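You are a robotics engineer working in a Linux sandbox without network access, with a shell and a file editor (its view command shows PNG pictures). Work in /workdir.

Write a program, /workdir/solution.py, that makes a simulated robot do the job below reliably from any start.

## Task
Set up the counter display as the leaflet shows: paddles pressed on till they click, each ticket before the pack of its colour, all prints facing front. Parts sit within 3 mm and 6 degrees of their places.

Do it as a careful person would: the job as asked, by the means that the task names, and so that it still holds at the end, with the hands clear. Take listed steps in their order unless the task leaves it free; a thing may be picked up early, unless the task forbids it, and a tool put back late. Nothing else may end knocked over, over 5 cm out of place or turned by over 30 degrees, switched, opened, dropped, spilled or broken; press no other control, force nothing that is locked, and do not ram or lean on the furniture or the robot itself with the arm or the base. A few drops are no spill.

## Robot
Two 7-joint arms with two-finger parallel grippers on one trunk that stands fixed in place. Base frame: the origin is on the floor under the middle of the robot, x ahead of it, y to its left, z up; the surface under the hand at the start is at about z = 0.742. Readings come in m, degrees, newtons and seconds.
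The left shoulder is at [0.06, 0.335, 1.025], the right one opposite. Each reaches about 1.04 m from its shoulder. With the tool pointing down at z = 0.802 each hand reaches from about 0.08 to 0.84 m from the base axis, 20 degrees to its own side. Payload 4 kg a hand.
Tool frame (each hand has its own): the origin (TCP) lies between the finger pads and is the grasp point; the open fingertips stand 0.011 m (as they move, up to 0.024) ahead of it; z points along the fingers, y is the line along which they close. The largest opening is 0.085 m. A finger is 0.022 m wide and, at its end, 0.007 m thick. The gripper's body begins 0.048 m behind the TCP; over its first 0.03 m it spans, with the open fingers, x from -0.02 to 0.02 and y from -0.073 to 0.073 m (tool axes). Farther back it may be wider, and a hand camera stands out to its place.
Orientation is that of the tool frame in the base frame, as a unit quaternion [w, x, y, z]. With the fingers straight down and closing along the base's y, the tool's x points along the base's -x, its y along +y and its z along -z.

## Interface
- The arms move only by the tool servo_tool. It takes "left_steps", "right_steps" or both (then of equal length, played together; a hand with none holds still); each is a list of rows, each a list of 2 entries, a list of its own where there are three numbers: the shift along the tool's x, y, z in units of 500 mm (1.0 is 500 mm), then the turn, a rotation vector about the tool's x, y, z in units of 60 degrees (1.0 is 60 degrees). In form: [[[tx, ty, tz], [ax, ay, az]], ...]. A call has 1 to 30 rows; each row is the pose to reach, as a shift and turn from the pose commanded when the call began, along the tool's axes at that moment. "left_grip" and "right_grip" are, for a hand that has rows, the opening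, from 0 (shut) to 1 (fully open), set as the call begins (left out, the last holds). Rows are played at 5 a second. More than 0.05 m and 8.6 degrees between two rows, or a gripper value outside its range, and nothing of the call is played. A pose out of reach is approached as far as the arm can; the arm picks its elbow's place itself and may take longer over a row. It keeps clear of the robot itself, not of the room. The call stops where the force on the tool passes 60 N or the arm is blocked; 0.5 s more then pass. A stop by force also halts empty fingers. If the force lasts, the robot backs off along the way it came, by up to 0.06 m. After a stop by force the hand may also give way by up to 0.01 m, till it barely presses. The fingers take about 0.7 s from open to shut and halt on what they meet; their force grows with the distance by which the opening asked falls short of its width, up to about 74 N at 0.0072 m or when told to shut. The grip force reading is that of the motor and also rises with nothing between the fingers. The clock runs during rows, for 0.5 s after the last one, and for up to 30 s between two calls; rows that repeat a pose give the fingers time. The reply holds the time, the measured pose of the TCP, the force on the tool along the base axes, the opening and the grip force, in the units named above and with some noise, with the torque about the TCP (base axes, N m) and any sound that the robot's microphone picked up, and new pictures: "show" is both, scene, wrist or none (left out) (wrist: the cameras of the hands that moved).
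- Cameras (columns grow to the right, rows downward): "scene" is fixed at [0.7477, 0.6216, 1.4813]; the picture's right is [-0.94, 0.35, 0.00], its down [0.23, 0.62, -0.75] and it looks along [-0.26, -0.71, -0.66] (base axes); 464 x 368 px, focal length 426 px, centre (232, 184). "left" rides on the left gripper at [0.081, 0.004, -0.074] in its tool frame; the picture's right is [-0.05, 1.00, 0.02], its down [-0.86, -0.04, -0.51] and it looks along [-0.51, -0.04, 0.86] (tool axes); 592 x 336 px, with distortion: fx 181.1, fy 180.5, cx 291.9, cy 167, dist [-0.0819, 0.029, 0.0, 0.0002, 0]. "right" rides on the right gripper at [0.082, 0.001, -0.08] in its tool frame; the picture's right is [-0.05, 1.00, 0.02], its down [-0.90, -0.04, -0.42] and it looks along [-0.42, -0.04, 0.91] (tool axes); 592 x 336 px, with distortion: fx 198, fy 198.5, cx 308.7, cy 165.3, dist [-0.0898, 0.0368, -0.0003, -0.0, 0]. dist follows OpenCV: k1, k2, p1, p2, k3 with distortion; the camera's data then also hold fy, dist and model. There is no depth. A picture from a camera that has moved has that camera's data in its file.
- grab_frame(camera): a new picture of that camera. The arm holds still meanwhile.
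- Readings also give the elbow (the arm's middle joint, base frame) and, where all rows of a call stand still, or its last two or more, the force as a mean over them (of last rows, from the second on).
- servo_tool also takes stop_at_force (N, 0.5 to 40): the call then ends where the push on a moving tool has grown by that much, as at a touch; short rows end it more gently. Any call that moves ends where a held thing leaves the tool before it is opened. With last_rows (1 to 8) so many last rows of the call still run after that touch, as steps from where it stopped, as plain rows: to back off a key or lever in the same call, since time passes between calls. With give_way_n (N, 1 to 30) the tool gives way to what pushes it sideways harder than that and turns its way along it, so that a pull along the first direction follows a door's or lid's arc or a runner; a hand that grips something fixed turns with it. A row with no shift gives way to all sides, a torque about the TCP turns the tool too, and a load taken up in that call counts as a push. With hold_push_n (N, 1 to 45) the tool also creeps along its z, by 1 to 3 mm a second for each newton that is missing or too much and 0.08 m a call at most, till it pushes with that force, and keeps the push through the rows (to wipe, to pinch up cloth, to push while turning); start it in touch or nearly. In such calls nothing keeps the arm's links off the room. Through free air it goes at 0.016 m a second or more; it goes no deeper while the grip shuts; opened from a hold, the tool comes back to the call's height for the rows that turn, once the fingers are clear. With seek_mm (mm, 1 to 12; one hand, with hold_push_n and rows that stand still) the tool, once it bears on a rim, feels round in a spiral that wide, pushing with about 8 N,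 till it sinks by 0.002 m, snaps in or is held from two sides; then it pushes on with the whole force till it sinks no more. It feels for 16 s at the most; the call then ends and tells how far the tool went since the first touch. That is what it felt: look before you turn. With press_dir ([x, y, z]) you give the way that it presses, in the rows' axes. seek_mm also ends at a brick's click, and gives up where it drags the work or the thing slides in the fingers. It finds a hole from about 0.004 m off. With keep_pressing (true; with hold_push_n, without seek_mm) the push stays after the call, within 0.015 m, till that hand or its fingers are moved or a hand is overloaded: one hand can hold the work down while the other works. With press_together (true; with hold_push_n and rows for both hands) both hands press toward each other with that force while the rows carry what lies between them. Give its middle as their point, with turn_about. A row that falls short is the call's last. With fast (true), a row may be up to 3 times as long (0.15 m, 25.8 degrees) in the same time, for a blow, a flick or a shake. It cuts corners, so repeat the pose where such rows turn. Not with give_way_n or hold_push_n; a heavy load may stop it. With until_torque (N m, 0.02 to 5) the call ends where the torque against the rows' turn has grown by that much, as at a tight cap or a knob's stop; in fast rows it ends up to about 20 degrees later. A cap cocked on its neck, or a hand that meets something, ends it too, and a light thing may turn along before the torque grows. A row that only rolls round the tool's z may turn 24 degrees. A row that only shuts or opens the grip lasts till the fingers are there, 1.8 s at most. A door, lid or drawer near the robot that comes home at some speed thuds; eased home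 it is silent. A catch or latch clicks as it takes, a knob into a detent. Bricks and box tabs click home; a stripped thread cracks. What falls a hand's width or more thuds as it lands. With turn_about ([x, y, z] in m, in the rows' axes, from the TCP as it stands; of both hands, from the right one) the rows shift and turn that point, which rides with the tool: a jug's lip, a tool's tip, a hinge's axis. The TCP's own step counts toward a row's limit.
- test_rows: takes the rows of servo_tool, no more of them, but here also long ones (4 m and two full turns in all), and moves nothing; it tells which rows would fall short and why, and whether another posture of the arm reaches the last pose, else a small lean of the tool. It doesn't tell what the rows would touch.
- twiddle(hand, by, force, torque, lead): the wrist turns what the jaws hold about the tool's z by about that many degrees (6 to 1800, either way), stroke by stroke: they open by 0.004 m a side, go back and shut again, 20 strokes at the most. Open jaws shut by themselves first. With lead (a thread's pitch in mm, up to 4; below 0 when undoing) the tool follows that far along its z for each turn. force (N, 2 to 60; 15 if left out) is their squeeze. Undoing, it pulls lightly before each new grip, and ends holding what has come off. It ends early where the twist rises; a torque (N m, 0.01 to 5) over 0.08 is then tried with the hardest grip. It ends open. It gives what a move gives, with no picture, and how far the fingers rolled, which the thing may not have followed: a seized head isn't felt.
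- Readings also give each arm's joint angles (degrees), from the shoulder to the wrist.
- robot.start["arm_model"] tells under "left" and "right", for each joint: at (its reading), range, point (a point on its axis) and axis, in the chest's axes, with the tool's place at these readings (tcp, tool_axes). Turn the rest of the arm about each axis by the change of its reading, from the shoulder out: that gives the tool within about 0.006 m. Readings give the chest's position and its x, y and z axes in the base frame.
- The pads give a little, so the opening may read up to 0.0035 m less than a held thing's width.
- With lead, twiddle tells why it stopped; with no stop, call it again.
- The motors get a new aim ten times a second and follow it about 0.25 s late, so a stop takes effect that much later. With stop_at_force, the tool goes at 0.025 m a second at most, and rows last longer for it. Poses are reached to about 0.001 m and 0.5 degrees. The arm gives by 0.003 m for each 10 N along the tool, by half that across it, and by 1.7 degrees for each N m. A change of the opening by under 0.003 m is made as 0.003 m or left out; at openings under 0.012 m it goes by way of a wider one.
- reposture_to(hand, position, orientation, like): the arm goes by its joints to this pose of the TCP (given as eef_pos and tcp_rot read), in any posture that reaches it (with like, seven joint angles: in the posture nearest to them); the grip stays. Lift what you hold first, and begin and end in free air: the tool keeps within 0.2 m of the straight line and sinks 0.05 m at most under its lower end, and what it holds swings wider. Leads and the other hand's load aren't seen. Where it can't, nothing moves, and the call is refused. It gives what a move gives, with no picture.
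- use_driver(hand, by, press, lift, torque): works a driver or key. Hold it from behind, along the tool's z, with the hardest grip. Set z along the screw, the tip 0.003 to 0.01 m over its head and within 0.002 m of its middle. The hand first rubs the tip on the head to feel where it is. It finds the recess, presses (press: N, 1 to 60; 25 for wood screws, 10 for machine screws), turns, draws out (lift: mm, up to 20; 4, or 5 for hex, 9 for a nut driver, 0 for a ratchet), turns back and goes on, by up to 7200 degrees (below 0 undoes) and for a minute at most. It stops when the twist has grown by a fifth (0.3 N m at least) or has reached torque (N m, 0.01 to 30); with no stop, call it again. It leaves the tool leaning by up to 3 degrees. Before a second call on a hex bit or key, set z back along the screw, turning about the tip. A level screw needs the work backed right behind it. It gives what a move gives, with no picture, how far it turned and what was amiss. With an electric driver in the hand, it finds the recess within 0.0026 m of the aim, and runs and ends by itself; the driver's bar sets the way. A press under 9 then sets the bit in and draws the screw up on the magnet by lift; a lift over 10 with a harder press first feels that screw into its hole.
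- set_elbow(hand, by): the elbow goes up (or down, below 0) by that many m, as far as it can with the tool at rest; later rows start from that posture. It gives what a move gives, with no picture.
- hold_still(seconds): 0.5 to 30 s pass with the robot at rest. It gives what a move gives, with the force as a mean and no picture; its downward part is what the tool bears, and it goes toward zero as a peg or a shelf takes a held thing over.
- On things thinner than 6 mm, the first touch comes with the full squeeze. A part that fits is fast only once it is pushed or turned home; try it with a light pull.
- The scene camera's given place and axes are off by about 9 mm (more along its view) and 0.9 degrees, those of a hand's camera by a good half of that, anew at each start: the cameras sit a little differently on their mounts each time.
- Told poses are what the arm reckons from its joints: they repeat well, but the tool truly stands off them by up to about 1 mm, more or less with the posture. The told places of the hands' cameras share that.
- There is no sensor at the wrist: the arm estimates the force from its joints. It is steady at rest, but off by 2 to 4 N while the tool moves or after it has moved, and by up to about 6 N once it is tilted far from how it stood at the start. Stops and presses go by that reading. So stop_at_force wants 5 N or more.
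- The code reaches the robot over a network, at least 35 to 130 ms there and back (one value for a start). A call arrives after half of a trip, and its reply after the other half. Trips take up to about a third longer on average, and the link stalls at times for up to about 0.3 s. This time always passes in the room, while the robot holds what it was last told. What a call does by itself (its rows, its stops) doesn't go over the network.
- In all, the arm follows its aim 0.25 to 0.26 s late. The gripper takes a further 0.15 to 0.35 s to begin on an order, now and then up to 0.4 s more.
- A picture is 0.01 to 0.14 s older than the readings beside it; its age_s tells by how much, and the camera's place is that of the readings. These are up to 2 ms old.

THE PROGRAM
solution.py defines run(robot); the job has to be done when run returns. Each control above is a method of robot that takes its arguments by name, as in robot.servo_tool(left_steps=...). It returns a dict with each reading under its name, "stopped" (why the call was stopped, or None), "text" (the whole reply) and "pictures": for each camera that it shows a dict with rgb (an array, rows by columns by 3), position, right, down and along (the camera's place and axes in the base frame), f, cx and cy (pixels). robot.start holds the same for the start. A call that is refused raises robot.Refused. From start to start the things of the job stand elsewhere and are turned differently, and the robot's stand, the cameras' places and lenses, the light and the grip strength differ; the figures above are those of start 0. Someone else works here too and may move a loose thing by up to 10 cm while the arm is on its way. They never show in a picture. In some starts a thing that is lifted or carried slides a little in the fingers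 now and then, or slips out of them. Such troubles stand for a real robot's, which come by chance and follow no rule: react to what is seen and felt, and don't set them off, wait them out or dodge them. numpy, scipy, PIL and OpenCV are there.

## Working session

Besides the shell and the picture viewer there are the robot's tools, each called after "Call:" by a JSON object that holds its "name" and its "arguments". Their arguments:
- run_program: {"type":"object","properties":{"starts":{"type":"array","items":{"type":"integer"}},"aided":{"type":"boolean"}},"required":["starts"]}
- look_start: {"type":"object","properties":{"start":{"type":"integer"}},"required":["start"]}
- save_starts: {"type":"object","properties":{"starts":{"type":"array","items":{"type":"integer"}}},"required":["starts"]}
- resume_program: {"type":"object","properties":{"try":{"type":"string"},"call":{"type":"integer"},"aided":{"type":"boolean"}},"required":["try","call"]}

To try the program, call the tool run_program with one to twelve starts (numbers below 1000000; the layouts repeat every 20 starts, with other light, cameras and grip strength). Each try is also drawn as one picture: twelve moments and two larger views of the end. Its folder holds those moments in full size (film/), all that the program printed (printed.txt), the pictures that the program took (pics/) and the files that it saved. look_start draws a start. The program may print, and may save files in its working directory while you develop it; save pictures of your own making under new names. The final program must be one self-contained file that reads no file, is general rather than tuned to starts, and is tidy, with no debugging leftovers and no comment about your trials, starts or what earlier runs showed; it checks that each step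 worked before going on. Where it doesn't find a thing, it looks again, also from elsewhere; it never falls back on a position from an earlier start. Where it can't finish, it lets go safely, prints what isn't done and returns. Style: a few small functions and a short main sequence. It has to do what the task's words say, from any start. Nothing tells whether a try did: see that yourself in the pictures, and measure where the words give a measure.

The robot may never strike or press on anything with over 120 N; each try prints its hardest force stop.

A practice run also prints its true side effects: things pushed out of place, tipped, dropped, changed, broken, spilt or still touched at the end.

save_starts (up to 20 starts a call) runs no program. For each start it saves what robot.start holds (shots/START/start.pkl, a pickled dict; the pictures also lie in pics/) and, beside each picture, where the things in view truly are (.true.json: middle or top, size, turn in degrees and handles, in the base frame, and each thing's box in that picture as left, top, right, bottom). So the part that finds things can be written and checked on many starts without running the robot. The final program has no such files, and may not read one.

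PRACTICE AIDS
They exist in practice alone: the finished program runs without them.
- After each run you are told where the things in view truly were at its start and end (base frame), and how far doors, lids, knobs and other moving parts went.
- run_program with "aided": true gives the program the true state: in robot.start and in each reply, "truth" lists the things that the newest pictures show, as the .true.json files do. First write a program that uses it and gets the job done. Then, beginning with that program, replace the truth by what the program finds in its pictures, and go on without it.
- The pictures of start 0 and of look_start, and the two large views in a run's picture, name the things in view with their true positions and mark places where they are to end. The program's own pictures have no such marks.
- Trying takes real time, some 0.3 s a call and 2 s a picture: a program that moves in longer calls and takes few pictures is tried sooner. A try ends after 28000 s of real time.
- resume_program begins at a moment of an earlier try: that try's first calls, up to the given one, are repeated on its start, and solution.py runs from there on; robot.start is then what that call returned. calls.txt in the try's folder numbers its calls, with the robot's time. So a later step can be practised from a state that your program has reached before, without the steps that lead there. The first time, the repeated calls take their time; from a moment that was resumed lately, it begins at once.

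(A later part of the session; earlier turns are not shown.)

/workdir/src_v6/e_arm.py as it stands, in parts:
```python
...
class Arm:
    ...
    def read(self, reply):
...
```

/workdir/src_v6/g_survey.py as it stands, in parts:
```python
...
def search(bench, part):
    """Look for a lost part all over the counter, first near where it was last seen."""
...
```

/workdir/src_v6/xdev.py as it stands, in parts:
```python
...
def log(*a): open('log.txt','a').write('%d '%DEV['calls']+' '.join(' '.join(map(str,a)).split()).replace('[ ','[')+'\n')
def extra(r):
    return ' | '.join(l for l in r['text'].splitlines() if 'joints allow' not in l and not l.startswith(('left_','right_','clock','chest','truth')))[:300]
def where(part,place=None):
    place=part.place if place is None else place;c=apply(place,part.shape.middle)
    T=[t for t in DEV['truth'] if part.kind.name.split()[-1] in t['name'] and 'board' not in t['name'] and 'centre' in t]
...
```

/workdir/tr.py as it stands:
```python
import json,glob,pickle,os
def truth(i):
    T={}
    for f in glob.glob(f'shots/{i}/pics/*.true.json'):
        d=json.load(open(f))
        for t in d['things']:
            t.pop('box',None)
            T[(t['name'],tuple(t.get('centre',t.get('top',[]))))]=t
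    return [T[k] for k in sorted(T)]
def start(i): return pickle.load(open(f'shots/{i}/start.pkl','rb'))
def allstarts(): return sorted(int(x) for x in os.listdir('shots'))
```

```bash
cd /workdir; cat rp.py; cat dev.py; cat lg.sh; cat mkdrop.py; cat mk.sh
```

```text
"""replay: R=Run('009_start9'); b=R.bench(call); v=R.view(call,b)"""
from dev import *
import os
class Run:
    def __init__(s,name):
        s.dir='/workdir/runs/'+name;s.rec={}
        with open(s.dir+'/views.pkl','rb') as f:
            while True:
                try: r=pickle.load(f);s.rec[r['call']]=r
                except EOFError: break
        pics=sorted((int(os.path.basename(p).split('_')[0]),p) for p in glob.glob(s.dir+'/pics/*.png') if not os.path.basename(p).startswith('000'))
        s.pic=dict(zip(sorted(s.rec),[p for _,p in pics][-len(s.rec):]))
    def bench(s,call):
        r=s.rec[call];b=Bench(types.SimpleNamespace(start=pickle.load(open('/workdir/shots/0/start.pkl','rb'))))
        b.base,b.scale,b.leaflet=r['base'],r['scale'],r['leaflet'];order=('orange','green','blue');b.base_shape=Shape(base_solids(order),b.scale)
        b.seats=seats(order,b.scale);kinds={x.kind.name:x.kind for x in b.seats};b.kinds=kinds;shapes={k:Shape(k.solids,b.scale) for k in kinds.values()};b.shapes=shapes
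        for name,place,seat,last in r['parts']:
            k=kinds[name];p=Part(k,shapes[k],-1 if k.prints else 1);b.note(p,place);p.last_seen=last;p.front_known=True;b.parts.append(p)
        for a in b.arms:
            a.__dict__.update(r['arms'][a.side]);a.part=None if a.part is None else b.parts[a.part]
        return b
    def view(s,call,b):
        r=s.rec[call];a=b.arms[r['side']=='right'];keep=a.tool,a.gap;a.tool,a.gap=r['arms'][a.side]['tool'],r['arms'][a.side]['gap']
        v=View(a,{**r['lens'],'rgb':cv2.imread(s.pic[call])[...,::-1]});a.tool,a.gap=keep;v.call=call;v.truth=r['truth'];return v
    def raw(s,call,z=1):
        im=cv2.resize(cv2.imread(s.pic[call])[::-1,::-1],None,fx=z,fy=z,interpolation=cv2.INTER_CUBIC if z>1 else cv2.INTER_AREA);im=(255*(im/255)**.8).astype('u1');cv2.putText(im,f'{s.dir.split("start")[1]}:{call}',(3,14),0,.5,(0,255,255),1);return im
if __name__=='__main__':
    ims=[];z=float(sys.argv[1]);cols=int(sys.argv[2])
    for a in sys.argv[3:]:
        if '_' in a: R=Run(a)
        elif '-' in a: lo,hi=map(int,a.split('-'));ims+=[R.raw(c,z) for c in R.rec if lo<=c<=hi]
        else: ims.append(R.raw(int(a),z))
    show(ims,cols)
import glob,pickle,types,sys,time
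exec(''.join(open(f).read() for f in sorted(glob.glob('/workdir/src/[a-w]_*.py'))))
np.set_printoptions(precision=2,suppress=True,linewidth=170)
class FA:
    def __init__(s,side): s.side=side;s.mount_error=np.eye(4)
def loadv(run,names,arms):
    out=[]
    for n in names:
        r=pickle.load(open(f'/workdir/runs/{run}/{n}.pkl','rb'));side,p=list(r['pictures'].items())[0]
        a=arms.setdefault(side,FA(side))
        a.tool=pose(r[side+'_eef_pos'],Rotation.from_quat(r[side+'_tcp_rot'],scalar_first=True).as_matrix());a.gap=r[side+'_finger_gap']
        v=View(a,p);v.name=n;v.reply=r;out.append(v)
    return out
def overlay(view,items,z=3,crop=True,size=None,pad=12):
    """items: (shape, relative)"""
    px=[view.pixels(apply(rel,sh.points[view.edges(sh,rel,[])])) for sh,rel in items]
    al=np.vstack(px) if px else np.zeros((0,2));im=(255*(np.asarray(view.lens['rgb'])[...,::-1]/255)**.75).astype('u1')
    lo=np.array([0,0]);hi=np.array(im.shape[1::-1])
    if crop and len(al): lo=np.maximum(al.min(0)-pad,0).astype(int);hi=np.minimum(al.max(0)+pad,hi).astype(int)
    if size: z=min(size[0]/(hi-lo)[0],size[1]/(hi-lo)[1])
    W,H=size or ((hi-lo)*z).astype(int)
    im=cv2.warpAffine(im,np.array([[z,0,-lo[0]*z],[0,z,-lo[1]*z]],float),(int(W),int(H)),flags=cv2.INTER_CUBIC)
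    for k,p in enumerate(px):
        for q in (p-lo)*z: cv2.circle(im,tuple((q*16).astype(int).tolist()),14,[(0,0,255),(0,255,0),(255,0,255),(255,255,0)][k%4],-1,cv2.LINE_AA,4)
    return np.ascontiguousarray(im[::-1,::-1])
def show(ims,cols=2,name='m'):
    H=max(i.shape[0] for i in ims);W=max(i.shape[1] for i in ims)
    ims=[cv2.copyMakeBorder(i if i.ndim==3 else cv2.merge([i]*3),0,H-i.shape[0],0,W-i.shape[1],0) for i in ims]
    while len(ims)%cols: ims.append(ims[0]*0)
    cv2.imwrite(f'/workdir/pics/{name}.png',np.vstack([np.hstack(ims[k:k+cols]) for k in range(0,len(ims),cols)]))
def fitdims(make,D,sights,places,spread,reaches,fixed=(),sd=3.,scale=MM):
    """sights: list of views; places(x)-> relative poses; D dims dict (mm)"""
    spread=np.asarray(spread,float);x=np.zeros(len(spread));keys=[k for k in D if k not in fixed];D=dict(D)
    for reach in reaches:
        sol=make(types.SimpleNamespace(**D));sh=Shape(sol,scale,1.5*MM)
        own=np.argmin([np.abs((sh.points@p[:,:3].T+p[:,3]).max(-1))+sum(np.min(np.abs(sh.points@p[:,:3].T+p[:,3])+norm(n[:,None]-p[:,:3],axis=2),1) for n in(sh.one,sh.two)) for p in sh.planes],0)
        B=[]
        for i,s in enumerate(sh.solids):
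            pts=sh.points[own==i];tg=unit(sh.tangents[own==i]);d=s[None]-pts[:,None];t=(d*tg[:,None]).sum(2);off=norm(d-t[...,None]*tg[:,None],axis=2)
            ab=np.argsort(off,1)[:,:2];r=np.arange(len(pts));ta,tb=t[r,ab[:,0]],t[r,ab[:,1]];W=np.zeros((len(pts),len(s)));W[r,ab[:,0]]=tb/(tb-ta+1e-12);W[r,ab[:,1]]=-ta/(tb-ta+1e-12);B.append(W)
        dP=np.zeros((len(keys),len(sh.points),3))
        for j,k in enumerate(keys):
            s2=make(types.SimpleNamespace(**{**D,k:D[k]+.01}))
            for i in range(len(sol)): dP[j,own==i]=B[i]@((np.asarray(s2[i])-np.asarray(sol[i]))*100*scale)
        now=np.array(places(x));rates=np.array([np.array(places(x+s))-now for s in np.diag(spread)*1e-3])*1e3;rows=[]
        for k,v in enumerate(sights):
            idx=v.edges(sh,now[k],getattr(v,'block',[]));px,n,*f=v.match(sh,now[k],idx,reach);P=apply(now[k],sh.points[idx])
            pull=((v.pixels(P+1e-5*np.eye(3)[:,None])-px)*n).sum(2).T*1e5
            lever=pull[:,:,None]*np.c_[sh.points[idx],np.ones(len(idx))][:,None]
            rows.append((np.c_[lever.reshape(-1,12)@rates[:,k,:3].reshape(-1,12).T,np.einsum('ni,jni->nj',pull@now[k][:3,:3],dP[:,idx])*sd],*f))
        J,o,st,ln=map(np.concatenate,zip(*rows));tr=np.minimum(ln/3,1)*np.minimum(st/25,1);step=np.zeros(J.shape[1])
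        for w in np.geomspace(reach/2,max(.3,reach/8),5):
            W=tr/(w*w+(o-J@step)**2);H=(J.T*W)@J+4*np.eye(len(step));step=np.linalg.solve(H,J.T@(W*o)-4*np.r_[x/spread,np.zeros(len(keys))])
        x=x+step[:len(x)]*spread
        for j,k in enumerate(keys): D[k]+=step[len(x)+j]*sd
        res=abs(o-J@step)
    print('median',np.median(res[st>15]).round(3),'support',np.mean((res<.7)&(st>0)).round(2))
    print({k:round(float(v),2) for k,v in D.items()})
    return x,D,Shape(make(types.SimpleNamespace(**D)),scale)
from tr import truth
def log(*a): pass
def loadd(f):
    d=pickle.load(open(f,'rb'));arms={s:FA(s) for s in('left','right')};V=[]
    for s in arms: arms[s].mount_error=d['me'][s];arms[s].grey=np.full(3,110,'f4')
    for side,lens,tool,*g in d['views']:
        a=arms[side];a.tool=tool;a.gap=g[0] if g else .085;V.append(View(a,lens))
    teeth=apply(d['base'],d['scale']*box(range(-96,97,32),(-53.7,63.1),[15.4]))
    for a in arms.values(): a.grey=np.float32(np.nanmedian(np.vstack([v.values(v.rgb,teeth) for v in V[:10] if v.arm is a]),0)/TOOTH_COLOUR)
    return types.SimpleNamespace(base=d['base'],scale=d['scale'],V=V,arms=arms,n=int(f.split('start')[1].split('/')[0]),raw=d)
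def datas(pat='../cal/000'): return sorted(glob.glob(f'/workdir/runs/{pat}_start*/data.pkl'),key=lambda f:int(f.split('start')[1].split('/')[0]))
NAMES={'cell pack':('pack','orange'),'tea light pack':('pack','green'),'night bulb pack':('pack','blue'),'orange ticket':('ticket','orange'),'green ticket':('ticket','green'),'blue ticket':('ticket','blue'),'header sign':('sign','red'),'divider':('divider','white'),'front fence':('fence','white'),'paddle':('paddle','yellow')}
def solids_of(kind,col): return kind_of(kind,col).solids
def kind_of(kind,col): return pack(col) if kind=='pack' else ticket(col) if kind=='ticket' else dict(sign=SIGN,divider=DIVIDER,fence=FENCE,paddle=PADDLE)[kind]
def true_parts(n,scale):
    out=[]
    for t in truth(n):
        if t['name'] in NAMES:
            k,c=NAMES[t['name']];sh=Shape(solids_of(k,c),scale)
            T=shift(*t['centre'])@turn('z',t['yaw']+90*(k=='divider'))@shift(*-sh.middle)
            out.append(types.SimpleNamespace(kind=k,colour=c,shape=sh,T=T,t=t,c=np.array(t['centre'])))
    return out
def true_scale(n):
    lo,hi=0,9
    for t in truth(n):
        nom={'front fence':(240,4,36),'header sign':(220,8,162),'divider':(4,128,56),'divider board':(260,260)}.get(t['name'],())
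        for a,b in zip(t['size'],nom): lo=max(lo,(a-.0005)/b);hi=min(hi,(a+.0005)/b)
    return (lo+hi)/2
#!/bin/sh
# lg.sh RUN from to [grep]
awk -v a=$2 -v b=$3 '$1>=a && $1<=b' /workdir/runs/$1/log.txt | grep -E "${4:-.}" | sed -E 's/ \[(-?[0-9]+ ){6}-?[0-9]+\]//; s/the force on the tool changed by as much as was asked.*//' | cut -c1-${W:-190}
"""python mkdrop.py MODE 'START:word=prob,word=prob' ... -> /tmp/drop.py (dev-only drop injection). MODE collect|recover; word '*' any; max=N limits"""
import sys
from tr import start
cfg={}
for a in sys.argv[2:]:
    n,spec=a.split(':');cfg[round(float(start(int(n))['left_eef_pos'][0]+start(int(n))['right_eef_pos'][1]),4) if n!='*' else '*']={w.split('=')[0]:float(w.split('=')[1]) for w in spec.split(',')}
open('/tmp/drop.py','w').write('''
DROPCFG=%r;COLLECT=%r
_hook=hook
def hook(bench):
    _hook(bench);st=bench.robot.start;key=round(float(st['left_eef_pos'][0]+st['right_eef_pos'][1]),4)
    cfg=DROPCFG.get(key,DROPCFG.get('*',{}));rng=np.random.default_rng(int(abs(key)*1e4+cfg.get('seed',0)));state={'at':None,'n':0,'done':[]}
    _put,_follow=put,Arm.follow
    def put2(bench,part,grasp,goal):
        p=max([v for k,v in cfg.items() if k in part.kind.name or k=='*'],default=0)
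        if rng.random()<p and state['n']<cfg.get('max',99) and part not in state['done']:
            state['at']=rng.uniform(0.04,norm((bench.base@goal-grasp.arm.tool)[:2,3])+0.13);state['n']+=1;state['done'].append(part)
        try: _put(bench,part,grasp,goal)
        finally: state['at']=None
    def follow(s,poses,**k):
        if s.part and state['at'] is not None and not k:
            d=np.cumsum([norm((a-b)[:3,3]) for a,b in zip([s.tool]+poses,poses)])
            if d[-1]<state['at']: state['at']-=d[-1]
            else:
                i=max(0,int(np.argmax(d>=state['at']))-2);state['at']=None;part=s.part
                if i: _follow(s,poses[:i])
                s.part=None;_follow(s,poses[i:i+3],**{s.side+'_grip':min(1,(s.gap+0.012)/0.085)});part.last_seen=s.tool[:3,3];s.call('hold_still',seconds=1.5)
                log('INJECTED DROP',part.kind.name,apply(inv(bench.base),s.tool[:3,3])*1000,s.sounds[-12:]);s.part=part;s.lose_part()
        return _follow(s,poses,**k)
    Arm.follow=follow;globals()['put']=put2
    _attempt=attempt;globals()['attempt']=lambda step,b,n:_attempt(step,b,n+int(cfg.get('max',8))*(step is carry_on))
    if COLLECT:
        _survey=survey
        def survey2(bench,point):
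            log('SURVEY');_survey(bench,point);log('SURVEYED')
            for part in [p for p in bench.parts if p.place is None]:
                log('ABANDON',part.kind.name);bench.parts.remove(part);bench.seats.remove([s for s in bench.open_seats() if s.kind is part.kind and all(q.seat is not s for q in bench.parts)][-1])
        globals()['survey']=survey2
'''%(cfg,sys.argv[1]=='collect'))
#!/bin/sh
cd /workdir; cat src/[a-w]_*.py src/xdev.py $1 > solution.py; python -c "import solution"
```

```bash
cd /workdir && cat mock.py; cat t17.py; ls runs | tail -30
```

```text
"""offline mock: python mock.py START [drop:NAME:rx:ry:yaw:x:y ...]  (x,y mm in base frame)"""
import sys,os,pickle,types,time
os.environ['OMP_NUM_THREADS']='1'
from tr import truth,start
import solution as S
from solution import *
COL=dict(white=(190,190,185),yellow=(200,170,30),orange=(215,110,40),green=(50,150,85),blue=(40,90,190),red=(180,35,30))
NAMES={'cell pack':pack('orange'),'tea light pack':pack('green'),'night bulb pack':pack('blue'),'orange ticket':ticket('orange'),'green ticket':ticket('green'),'blue ticket':ticket('blue'),'header sign':SIGN,'divider':DIVIDER,'front fence':FENCE,'paddle':PADDLE}
O=types.SimpleNamespace
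class Mock:
    class Refused(Exception): pass
    def __init__(s,n,drops):
        s.start=st=start(n);T=truth(n);s.t=0;s.drops=drops;s.sc=sc=[t['size'][0]/240 for t in T if t['name']=='front fence'][0];s.parts=[];s.rays={}
        s.arms={k:Arm(s,k) for k in('left','right')};s.hold={};s.lens={k:dict(st['pictures'][k]) for k in s.arms}
        for t in T:
            if t['name'] in NAMES:
                k=NAMES[t['name']];sh=Shape(k.solids,sc);P=shift(*t['centre'])@turn('z',t['yaw']+90*(k is DIVIDER))@turn('y',90*(t['tilt']>45))@shift(*-sh.middle)
                lo,hi=np.min(k.solids[0],0),np.max(k.solids[0],0);pr=[box(span(0,w*2*hi[0]),(f*hi[1]*1.001,f*(hi[1]+.1)),span(lo[2]+(hi-lo)[2]*(b+u)/2,(hi-lo)[2]*(u-b)*l)) for f,w,b,u,l in k.prints]
                s.parts.append(O(name=t['name'],kind=k,shape=sh,T=P,draw=[(sh,COL[k.colour])]+([(Shape(pr,sc),(225,225,225))] if pr else [])))
        z=min(lowest([(p.shape,p.T)]) for p in s.parts);s.table=z-8*sc
        for p in s.parts: p.T=shift(z=z-lowest([(p.shape,p.T)]))@p.T
        t=[t for t in T if t['name']=='display base'];t=t[0] if t else dict(centre=np.mean([p.T[:3,3] for p in s.parts],0)-(0,.02,0),yaw=-100)
        s.base=shift(*t['centre'][:2],s.table+11.5*sc)@turn('z',t['yaw']);so=base_solids(('orange','green','blue'));s.bs=Shape(so,sc)
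        L=shift(s.base[0,3]+.26,s.base[1,3]-.03,s.table)@turn('z',-95)
        s.fixed=[(Shape(so[:1]+so[19:],sc),s.base,(70,75,80)),(Shape(so[1:19],sc),s.base,(125,135,142)),(LEAFLET,L,(235,235,235))]
        s.fixed+=[(Shape([apply(LEAFLET_FACE,box((108+30*i,130+30*i),(-.5,0),(40,60))*MM)],1),L,COL[c]) for i,c in enumerate(PACKS)]
        for side in(0,1):
            c=np.array([p.T[:2,3] for p in s.parts if bool(p.kind.prints)==side]);c=(c.max(0)+c.min(0))/2;s.fixed.append((Shape([box((-135,135),(-135,135),(0,8))],sc),shift(*c,s.table),(110,115,120)))
        for k in s.arms: st['pictures'][k]=s.render(k)
    def render(s,k):
        a=s.arms[k];L=s.lens[k];cam=a.tool@a.mount;v=View(a,L);Q=2
        if k not in s.rays:
            g=(np.stack(np.meshgrid(np.arange(592*Q),np.arange(336*Q)),-1)-.5)/Q
            u=(g-(L['cx'],L['cy']))/(L['f'],L['fy']);x=u.copy()
            for _ in range(12): r2=np.minimum((x*x).sum(-1,keepdims=True),2.2);x=u/(1+r2*(L['dist'][0]+r2*L['dist'][1]))
            s.rays[k]=np.dstack([x,np.ones(x.shape[:2])]).astype('f4')
        R=s.rays[k];dz=R@cam[2,:3].astype('f4');depth=np.where(dz<0,(s.table-cam[2,3])/np.minimum(dz,-1e-6),9).astype('f4');im=np.empty(R.shape,'f4');im[:]=(150,135,110)
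        for sh,P,c in s.fixed+[(sh,p.T,c) for p in s.parts for sh,c in p.draw]+[(hand_shape(round(b.gap,3)),b.tool,(35,35,35)) for b in s.arms.values()]:
            rel=inv(cam)@P;I=inv(rel)
            for sol,pl in zip(sh.solids,sh.planes):
                q=apply(rel,sol)
                if q[:,2].max()<.02: continue
                px=v.pixels(q)*Q;lo=np.clip(px.min(0)-12,0,(592*Q,336*Q)).astype(int);hi=np.clip(px.max(0)+12,0,(592*Q,336*Q)).astype(int)
                if (hi<=lo).any(): continue
                w=np.s_[lo[1]:hi[1],lo[0]:hi[0]];rate=np.tensordot((pl[:,:3]@I[:3,:3]).astype('f4'),R[w],(1,2))+1e-9;t=-(pl[:,:3]@I[:3,3]+pl[:,3]).astype('f4')[:,None,None]/rate
                tin=np.where(rate<0,t,0);t0=tin.max(0);hit=(t0>0)&(t0<np.where(rate>0,t,9).min(0))&(t0<depth[w])
                depth[w][hit]=t0[hit];im[w][hit]=(.68+.32*(pl[:,:3]@P[:3,:3].T@(-.35,.25,.9)))[tin[:,hit].argmax(0)][:,None]*c
        im=cv2.resize(im,(592,336),interpolation=cv2.INTER_AREA)
        return {**L,'rgb':np.clip(im+np.random.normal(0,1.5,im.shape),0,255).astype('u1'),'position':cam[:3,3],'right':cam[:3,0],'down':cam[:3,1],'along':cam[:3,2]}
    def reply(s,**k):
        r=dict(clock=round(s.t,1),stopped=None,text='');r.update(k);r['text']=str(r['stopped'] or '')
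        for n,a in s.arms.items():
            c,j,e=a.posture(a.tool)
            if j is not None: a.joints,a.elbow=j,e
            r.update({n+'_eef_pos':a.tool[:3,3].copy(),n+'_tcp_rot':np.roll(Rotation.from_matrix(a.tool[:3,:3]).as_quat(),1),n+'_finger_gap':a.gap,n+'_grip_force':0,n+'_contact_force':[0,0,0],n+'_joint angles':a.joints,n+'_elbow':a.elbow})
        return r
    def grab_frame(s,camera): return dict(pictures={camera:s.render(camera)},truth=[dict(name=p.name,centre=apply(p.T,p.shape.middle),yaw=heading(p.T)-90*(p.kind is DIVIDER),tilt=round(np.arccos(np.clip(p.T[2,2],-1,1))/DEG)) for p in s.parts])
    def hold_still(s,seconds): s.t+=seconds;return s.reply()
    def go(s,n,T):
        a=s.arms[n];a.tool=T
        if n in s.hold: p,h=s.hold[n];p.T=T@h
        held=[p for p,_ in s.hold.values()];me=hand_bodies(T,a.gap);o=s.arms['left' if n=='right' else 'right']
        for name,sh,P in [(p.name,p.shape,p.T) for p in s.parts if not any(p is q for q in held)]+[('base',s.bs,s.base),('leaflet',LEAFLET,s.fixed[2][1])]+[('hand',*b) for b in hand_bodies(o.tool,o.gap)]:
            d=clearance(me+([(s.hold[n][0].shape,s.hold[n][0].T)] if n in s.hold and name!='hand' else []),[(sh,P)],.001)
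            if d<-.0015: S.log('MOCKHIT',n,name,'%.1f'%(d*1000))
        if lowest(me)<s.table-.002: S.log('MOCKHIT table')
    def reposture_to(s,hand,position,orientation,like=None): s.t+=5;s.go(hand,pose(position,Rotation.from_quat(np.roll(orientation,-1)).as_matrix()));return s.reply()
    def servo_tool(s,**k):
        n='left' if 'left_steps' in k else 'right';a=s.arms[n];rows=k[n+'_steps'];T0=a.tool;s.t+=.5+.2*len(rows)
        P=[T0@twist(np.r_[np.multiply(t,.5),np.multiply(r,60*DEG)]) for t,r in rows]
        if not 0<len(rows)<=30 or any(apart(x,y)[0]>.05 or apart(x,y)[1]>8.6 for x,y in zip([T0]+P,P)): raise s.Refused('rows')
        if n+'_grip' in k:
            g=k[n+'_grip']*.085
            if g>a.gap: s.hold.pop(n,None)
            else:
                pad=apply(T0,box(np.arange(-10,11,2),np.arange(-a.gap/2,a.gap/2,.0002)/MM,fingertip(g)/MM-np.arange(0,36,1.5))*MM)
                for p in s.parts:
                    if norm(p.T[:3,3]-T0[:3,3])>.25: continue
                    y=apply(inv(T0),pad[p.shape.distance(apply(inv(p.T),pad))<0])[:,1]
                    if len(y) and np.ptp(y)+.0003>g: g=np.ptp(y);s.hold[n]=p,shift(y=-(y.max()+y.min())/2)@inv(T0)@p.T;break
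            a.gap=g
        for T in P:
            s.go(n,T)
            for d in s.drops:
                if n in s.hold and d[0] in s.hold[n][0].name and lowest([(s.hold[n][0].shape,s.hold[n][0].T)])>s.table+.06:
                    p,_=s.hold.pop(n);s.drops.remove(d);rx,ry,yaw,x,y,z=map(float,d[1:]);p.T=s.base@shift(x*MM,y*MM,z*s.sc)@turn('z',yaw)@resting(p.shape,turn('x',rx)@turn('y',ry))
                    a.gap*='pack' in p.name;return s.reply(stopped='the held thing left the tool')
        return s.reply(**({'heard':'snap'} if k.get('hold_push_n',0)>20 else {}))
if __name__=='__main__':
    n=int(sys.argv[1]);m=Mock(n,[a.split(':') for a in sys.argv[2:]]);d=f'/tmp/mock{n}';os.system(f'rm -rf {d};mkdir {d}');os.chdir(d);t=time.time()
    S.run(m);print('sim %.0f s, cpu %.0f s'%(m.t,time.time()-t),'hits',open('log.txt').read().count('MOCKHIT'))
    print('; '.join('%s %s %.0f'%(p.name[:9],((inv(m.base)@p.T)[:3,3]/m.sc).round().astype(int),heading(inv(m.base)@p.T)) for p in m.parts))
"""identify on initial surveys of runs"""
from rp import *
import dev
TN={'orange pack':'cell pack','green pack':'tea light pack','blue pack':'night bulb pack','fence':'front fence','sign':'header sign'}
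def where(part,place=None):
    P=part.place if place is None else place;m=apply(P,part.shape.middle);nm=part.kind.name
    t=min([x for x in TT if x['name']==TN.get(nm,nm)],key=lambda x:norm(m-x['centre']),default=None)
    return 'e%.1f t%s/%.0f y%.0f'%(norm(m-t['centre'])*1000,t['tilt'],np.arccos(min(1,P[2,2]))/DEG,(t['yaw']+90*(part.kind is DIVIDER)-heading(P)+180)%360-180) if t else 'NOTRUTH'
dev.where=where;LOG=[];dev.log=lambda *a:LOG.append(a)
for name in sys.argv[1:]:
    R=Run(name);L=open(R.dir+'/log.txt').read().splitlines();cal=int([l for l in L if 'calibrated' in l][0].split()[0]);bv=[int(l.split()[0]) for l in L if 'base view' in l]
    first=min(c for c in R.rec if R.rec[c]['parts']);r=R.rec[first];r['parts']=[];b=R.bench(first);TT=[t for t in truth(int(name.split('start')[1])) if 'centre' in t] or [t for c in R.rec if c<first for t in R.rec[c]['truth'] if 'centre' in t]
    b.parts=[Part(s.kind,b.shapes[s.kind],-1 if s.kind.prints else 1) for s in b.seats];LOG.clear()
    for side,nm in((1,'left'),(-1,'right')):
        V=[R.view(c,b) for c in R.rec if bv[0]<c<=cal and c not in bv and R.rec[c]['side']==nm];identify(b,V,b.board(side),[p for p in b.parts if p.side==side])
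    print(name,' '.join(a[1].split()[-1][:3]+a[2][1:] for a in LOG if 'standing' in a[0]),'maxerr',max(float(a[3].split()[0][1:]) for a in LOG if 'found' in a[0] and a[3][0]=='e'))
    for i,a in enumerate(LOG):
        if 'lying' in a[0]: print('    ',*LOG[i-1],*a[2:])
        if 'found' in a[0] and a[3][0]=='e' and abs(int(a[3].split('y')[1]))>3 and a[1]!='fence' and 't90' not in a[3]: print('  !!',*a)
015_start13
015_start15
015_start3
015_start4
015_start7
015_start9
016_start100
016_start101
016_start102
016_start103
016_start104
016_start105
016_start106
016_start107
016_start108
016_start109
016_start110
016_start111
017_start112
017_start113
017_start114
017_start115
017_start116
017_start117
017_start118
017_start119
017_start125
017_start127
017_start129
017_start130
```

```bash
cd /workdir && grep -n "PLAN\|TROUBLE" runs/017_start114/log.txt | cut -c1-150 | tail -14; echo; grep -h "pregrasp" runs/016_*/log.txt runs/017_*/log.txt | head -5
```

```text
202:146 ==== PLAN divider 2.4 | l ('y', (-22, 0, 35), 0, 0) [-21.2 0. 48.1] [12.9 23.9]
248:179 ==== PLAN divider 0.3 | r ('y', (0, 0, 39), 0, 0) [-0. 0. 47.] [23.9 23.9]
293:211 ==== PLAN paddle 0.7 | l ('y', (0, 14, 6), 105, 180) [13.2 13.5 2.2] [50.9] | r ('y', (0, 0, 36), -15, 0) [-5.9 0. 56.8] [23.9]
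448:319 ==== PLAN paddle 0.6 | r ('y', (0, 0, 36), 0, 0) [-0. 0. 44.1] [23.9 23.9]
455:325 TROUBLE the paddle is not where it was
478:343 ==== PLAN paddle 0.6 | r ('y', (0, 0, 36), 0, 0) [-0. 0. 44.1] [23.9 23.9]
531:383 ==== PLAN paddle 0.7 | l ('y', (0, 0, 36), 0, 180) [-0. 0. 49.1] [23.9 23.9]
586:425 ==== PLAN fence 1.6 | l ('y', (0, 0, 18), 0, 0) [-0. 0. 46.7] [23.9 23.9]
634:457 ==== PLAN orange pack 1.5 | r ('y', (0, 0, 53.0), 0, 0) [-0. 0. 80.5] [39.3 39.3]
681:490 ==== PLAN green pack 2.3 | r ('y', (0, 0, 64), 0, 180) [-0. 0. 79.6] [58.6 58.6]
725:520 ==== PLAN blue pack 1.3 | r ('y', (0, 0, 71), 0, 0) [-0. 0. 80.3] [66.3 66.3]
770:551 ==== PLAN orange ticket 4.5 | r ('y', (0, 0, 35), 0, 0) [-0. 0. 56.6] [23.1 12.1]
814:581 ==== PLAN green ticket 5.7 | r ('y', (0, 0, 35), -15, 0) [-5.9 0. 55.8] [23.1 9.1]
842:607 TROUBLE the left hand was held up

86 pregrasp 0.94 [-0.1 0.1 0. ] [-0. -0. -0.1] at [560.4 132.4 775.9] 158
117 pregrasp 0.94 [0.1 0.3 0. ] [-0.1 -0. -0.1] at [574.9 169.5 775.9] 158
149 pregrasp 0.94 [0.1 0.2 0. ] [-0.1 -0. -0. ] at [589.9 206.8 776. ] 158
182 pregrasp 0.94 [0.1 -0. 0. ] [0.1 -0. -0.1] at [588.9 237.2 776. ] 155
214 pregrasp 0.00 [0.1 0.7 0. ] [0. 0. 0.1] at [617.8 47.2 773. ] -53
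```

```bash
cd /workdir && W=170 ./lg.sh 017_start114 581 610; echo; python - <<'E'
import glob,re,numpy as np,collections
D=collections.defaultdict(list)
for f in sorted(glob.glob('/workdir/runs/01[67]_*/log.txt')):
    for l in open(f):
        if 'PLAN' in l: k=re.search(r'PLAN ([a-z ]+?) -?\d',l).group(1).split()[-1]
        if 'pregrasp' in l:
            v=[float(x) for x in re.findall(r'-?\d+\.\d*',l)[:7]]
            if v[0]>.25: D[k].append(v)
np.set_printoptions(precision=2,suppress=True)
for k,v in D.items():
    v=np.array(v);print(k,len(v),'score',v[:,0].min(),np.median(v[:,0]),'sd',v[:,1:].std(0),'max',abs(v[:,1:]).max(0))
E
```

```text
581 base 0.75 0.6
581 register r 0.73 [-0.2 -0.1 -0.3] [0. 0.1 -0.1]
581 register l 0.83 [-0.2 -0.4 -0. ] [-0.1 0. 0. ]
581 VERIFY 0.87 1.00 [0.5 0.8 0. ] [-0.1 -0.2 -0.2] at [402.4 -142.5 779.4] -104
581 prints [62.7 0. ]
581 ==== PLAN green ticket 5.7 | r ('y', (0, 0, 35), -15, 0) [-5.9 0. 55.8] [23.1 9.1]
582 l 20 t 1058.6 [306.4 269.1 979.6] e [-0.1 0.9 -0.5] 0.4 F [-0.4 0. -0.5] gap 85.0 0.1
583 l 17 t 1062.6 [430.3 639.4 1021.6] e [0.3 -0.6 1.6] 0.3 F [-0.1 -1.5 -0.5] gap 85.0 0.1
584 l 2 t 1063.7 [430.1 639. 1019.7] e [0.1 -1. -0.3] 0.2 F [0.7 -1.4 2.6] gap 85.0 0.0
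585 r 2 t 1064.8 [402.2 -143.2 887.8] e [-0.1 -0.7 0. ] 0.0 F [-0.8 1.6 -1.2] gap 12.0 0.1
586 r 2 t 1065.8 [403.1 -142.7 887.5] e [0.8 -0.2 -0.3] 0.0 F [-1. 1.4 -1.2] gap 12.0 0.0
587 r 1 t 1067.1 [403.1 -142.5 887.4] e [0. 0.2 -0.1] 0.3 F [-0.7 1.3 -0.8] gap 22.8 0.1
588 r 20 t 1071.8 [344.4 -448.7 889.9] e [-0.8 -0.3 0.6] 0.4 F [-0.9 2.3 -0.4] gap 22.8 0.1
589 r 2 t 1072.8 [339.3 -479.4 889.1] e [-0.1 -0.4 -0.4] 0.3 F [1.1 2.7 -2.5] gap 22.8 0.0
590 r 3 t 1074.1 [340.1 -478.2 864.1] e [0.7 0.8 0.3] 0.1 F [0. 1.5 0.4] gap 22.8 0.1
591 pregrasp 0.75 [-0.5 -0.1 -0. ] [-0. -0. 1.6] at [340.5 -459.3 776. ] 88
592 r 2 t 1075.3 [340. -475.4 848.8] e [-0.1 0.2 -0.5] 0.2 F [1.3 1.8 0.2] gap 22.8 0.0
593 r 9 t 1078.0 [340.2 -465.4 811.2] e [-0.2 -0.1 0.6] 0.3 F [-0.1 1.4 0.8] gap 22.8 0.0
594 r 1 t 1079.5 [340.1 -465.3 811.4] e [-0.1 0.1 0.2] 0.3 F [-0.5 2. 1.2] gap 2.8 37.6
595 r 5 t 1081.2 [340.4 -466.5 840.9] e [0.3 -1.2 -0.5] 0.5 F [0.4 -0.6 -6.5] gap 3.2 37.2
596 r 5 t 1082.9 [339.9 -466. 914.1] e [-0.5 0.5 0.9] 0.6 F [-1.2 0. -6.8] gap 3.2 37.2
597 r 20 t 1087.6 [387.9 -237. 916.7] e [6.4 -2.1 3.7] 4.8 F [8.7 -3.8 -1.4] gap 14.5 42.7
598 r 2 t 1088.8 [385.4 -208.8 913.1] e [-0.2 2.9 0.1] 2.8 F [11.9 2.3 -4.2] gap 16.3 42.7
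599 r 4 t 1090.3 [385.6 -212.8 863.8] e [0. -1.1 4.3] 1.6 F [16.8 1.2 6.4] gap 16.8 42.9
600 r 2 t 1091.3 [384.7 -214.4 860.3] e [-0.9 -2.7 0.8] 0.9 F [16. -1.7 9.7] gap 16.8 42.8
600 watch 4.77 [-22.4 -219.4 211.2]
601 l 20 t 1096.5 [343. 191.5 974.2] e [0.4 -0.3 -1.1] 0.2 F [-0.3 2.1 0.6] gap 85.0 0.0
602 l 16 t 1100.5 [265.8 -143.1 948.5] e [-6.9 22.9 8.8] 5.3 F [-19.3 31.3 18.2] gap 85.0 1.7
603 l 4 t 1102.0 [270.6 -161.4 1005.2] e [4.8 -18.3 -11.1] 5.2 F [-2.8 2.5 -2. ] gap 85.0 0.1
603 REPOSTURE left [51.3 31.5 -41.3 83.2 41.5 70.7 94.2] [54.7 29.9 -36.6 82. 38.7 70.8 96.1]
605 l 4 t 1104.6 [280.1 -168.3 953. ] e [7.4 -2.3 13.3] 1.1 F [7. -2.2 21. ] gap 85.0 3.5
606 l 2 t 1105.6 [271.9 -170. 952.8] e [-0.8 -4. 13.1] 1.2 F [9.1 -11.5 39.9] gap 85.0 3.6
607 l 2 t 1106.7 [274.6 -171.2 952. ] e [1.9 -5.2 12.3] 2.9 F [1.7 0.6 2.1] gap 85.0 1.8 stops so far: 1, the hardest at 62 N | stopped in row 2 (left hand): the force on
607 TROUBLE the left hand was held up
608 l 20 t 1109.4 [329.1 -35.8 982.8] e [-31.8 -315.3 -7. ] 89.9 F [3.9 -0.6 2.9] gap 84.9 0.2 stops so far: 2, the hardest at 62 N | stopped in row 10 (left hand): the a
609 l 3 t 1110.6 [326.6 -34.2 1024.5] e [-2.5 1.6 -1.5] 0.6 F [-0.7 0.3 0.3] gap 85.0 0.1 stops so far: 2, the hardest at 62 N
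609 REPOSTURE left [35.6 10.1 -27.3 104.7 17.7 48.8 56. ] [-63.3 27.9 -38. 80.2 17.2 77.7 -65.1]

divider 95 score 0.62 0.92 sd [0.33 0.48 0.04 0.14 0.   0.09] max [0.9 1.5 0.1 0.5 0.  0.4]
paddle 74 score 0.26 0.84 sd [0.6  0.51 0.08 0.19 0.05 0.68] max [1.6 1.5 0.3 0.4 0.1 3.6]
fence 22 score 0.7 0.93 sd [0.31 0.28 0.03 0.07 0.   0.07] max [0.7 0.6 0.1 0.1 0.  0.2]
pack 69 score 0.78 0.91 sd [0.42 0.34 0.16 0.14 0.09 0.25] max [1.4 1.4 1.  0.4 0.2 0.8]
ticket 71 score 0.39 0.83 sd [0.29 0.35 0.02 0.11 0.   0.52] max [0.8 1.2 0.2 0.3 0.  2.3]
sign 20 score 0.41 0.84 sd [0.36 0.64 0.07 0.21 0.02 0.07] max [0.7 1.4 0.2 0.6 0.1 0.1]
```

```bash
cd /workdir && python - <<'E'
import glob,re,numpy as np,collections
D=collections.defaultdict(list)
for f in sorted(glob.glob('/workdir/runs/01[4567]_*/log.txt')):
    L=open(f).read().splitlines()
    for i,l in enumerate(L):
        if 'PLAN' in l:
            m=re.search(r'PLAN ([a-z ]+?) -?\d',l);k=m.group(1).split()[-1] if m else '?'
        if 'pregrasp' in l and i+6<len(L):
            F=[re.search(r'F \[([^\]]*)\]',x) for x in L[i+1:i+5]]
            if all(F):
                F=np.array([[float(y) for y in x.group(1).split()] for x in F]);D[k].append((F[3,2],F[3,2]-F[2,2],np.hypot(*F[3,:2]-F[2,:2]),f.split('/')[3],l.split()[0]))
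for k,v in D.items():
    a=np.array([x[:3] for x in v]);print(k,len(v),'Fz',np.percentile(a[:,0],[0,5,50,100]).round(1),'dFz',np.percentile(a[:,1],[0,5,50,100]).round(1),[ (round(x[0],1),round(x[1],1),x[3],x[4]) for x in sorted(v)[:3]])
E
```

```text
right 18 Fz [-2.1 -2.  -1.   1.2] dFz [-3.5 -3.2 -1.9  0.7] [(np.float64(-2.1), np.float64(-3.1), '014_start0', '88'), (np.float64(-2.0), np.float64(-3.0), '014_start1', '343'), (np.float64(-1.7), np.float64(-2.8), '014_start6', '420')]
left 39 Fz [-2.6 -2.4 -1.4  1.5] dFz [-4.1 -3.4 -1.2  0.8] [(np.float64(-2.6), np.float64(-3.4), '014_start3', '266'), (np.float64(-2.6), np.float64(-2.2), '014_start6', '340'), (np.float64(-2.4), np.float64(-1.5), '014_start10', '263')]
divider 129 Fz [-2.7 -2.1 -0.6  2.4] dFz [-9.5 -3.2 -1.   2.3] [(np.float64(-2.7), np.float64(-0.3), '015_start1', '122'), (np.float64(-2.5), np.float64(-2.0), '017_start125', '148'), (np.float64(-2.5), np.float64(-1.5), '015_start1', '87')]
paddle 99 Fz [-2.7 -2.2 -0.6  2.4] dFz [-6.6 -3.2 -1.4  2.8] [(np.float64(-2.7), np.float64(-2.6), '016_start100', '329'), (np.float64(-2.5), np.float64(-3.8), '016_start102', '357'), (np.float64(-2.5), np.float64(-2.3), '016_start103', '332')]
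fence 28 Fz [-3.7 -3.  -1.4  0.9] dFz [-5.  -4.4 -2.1  0.2] [(np.float64(-3.7), np.float64(-3.5), '016_start108', '397'), (np.float64(-3.1), np.float64(-5.0), '017_start112', '342'), (np.float64(-2.9), np.float64(-2.9), '015_start9', '389')]
pack 91 Fz [-6.2 -3.2 -1.3  1.9] dFz [-6.2 -4.6 -1.9  0.5] [(np.float64(-6.2), np.float64(-4.3), '016_start104', '393'), (np.float64(-4.9), np.float64(-4.4), '016_start111', '438'), (np.float64(-4.9), np.float64(-4.0), '016_start104', '454')]
ticket 90 Fz [-6.5 -2.6 -0.5  2. ] dFz [-13.2  -3.7  -1.1   1.6] [(np.float64(-6.5), np.float64(-7.7), '017_start114', '591'), (np.float64(-4.8), np.float64(-3.7), '016_start104', '559'), (np.float64(-3.9), np.float64(-2.4), '016_start104', '486')]
sign 25 Fz [-3.7 -3.3 -1.2  0.7] dFz [-3.6 -2.8 -1.3  1.4] [(np.float64(-3.7), np.float64(-0.9), '017_start130', '643'), (np.float64(-3.4), np.float64(-1.6), '015_start3', '894'), (np.float64(-2.7), np.float64(-2.4), '016_start110', '675')]
```

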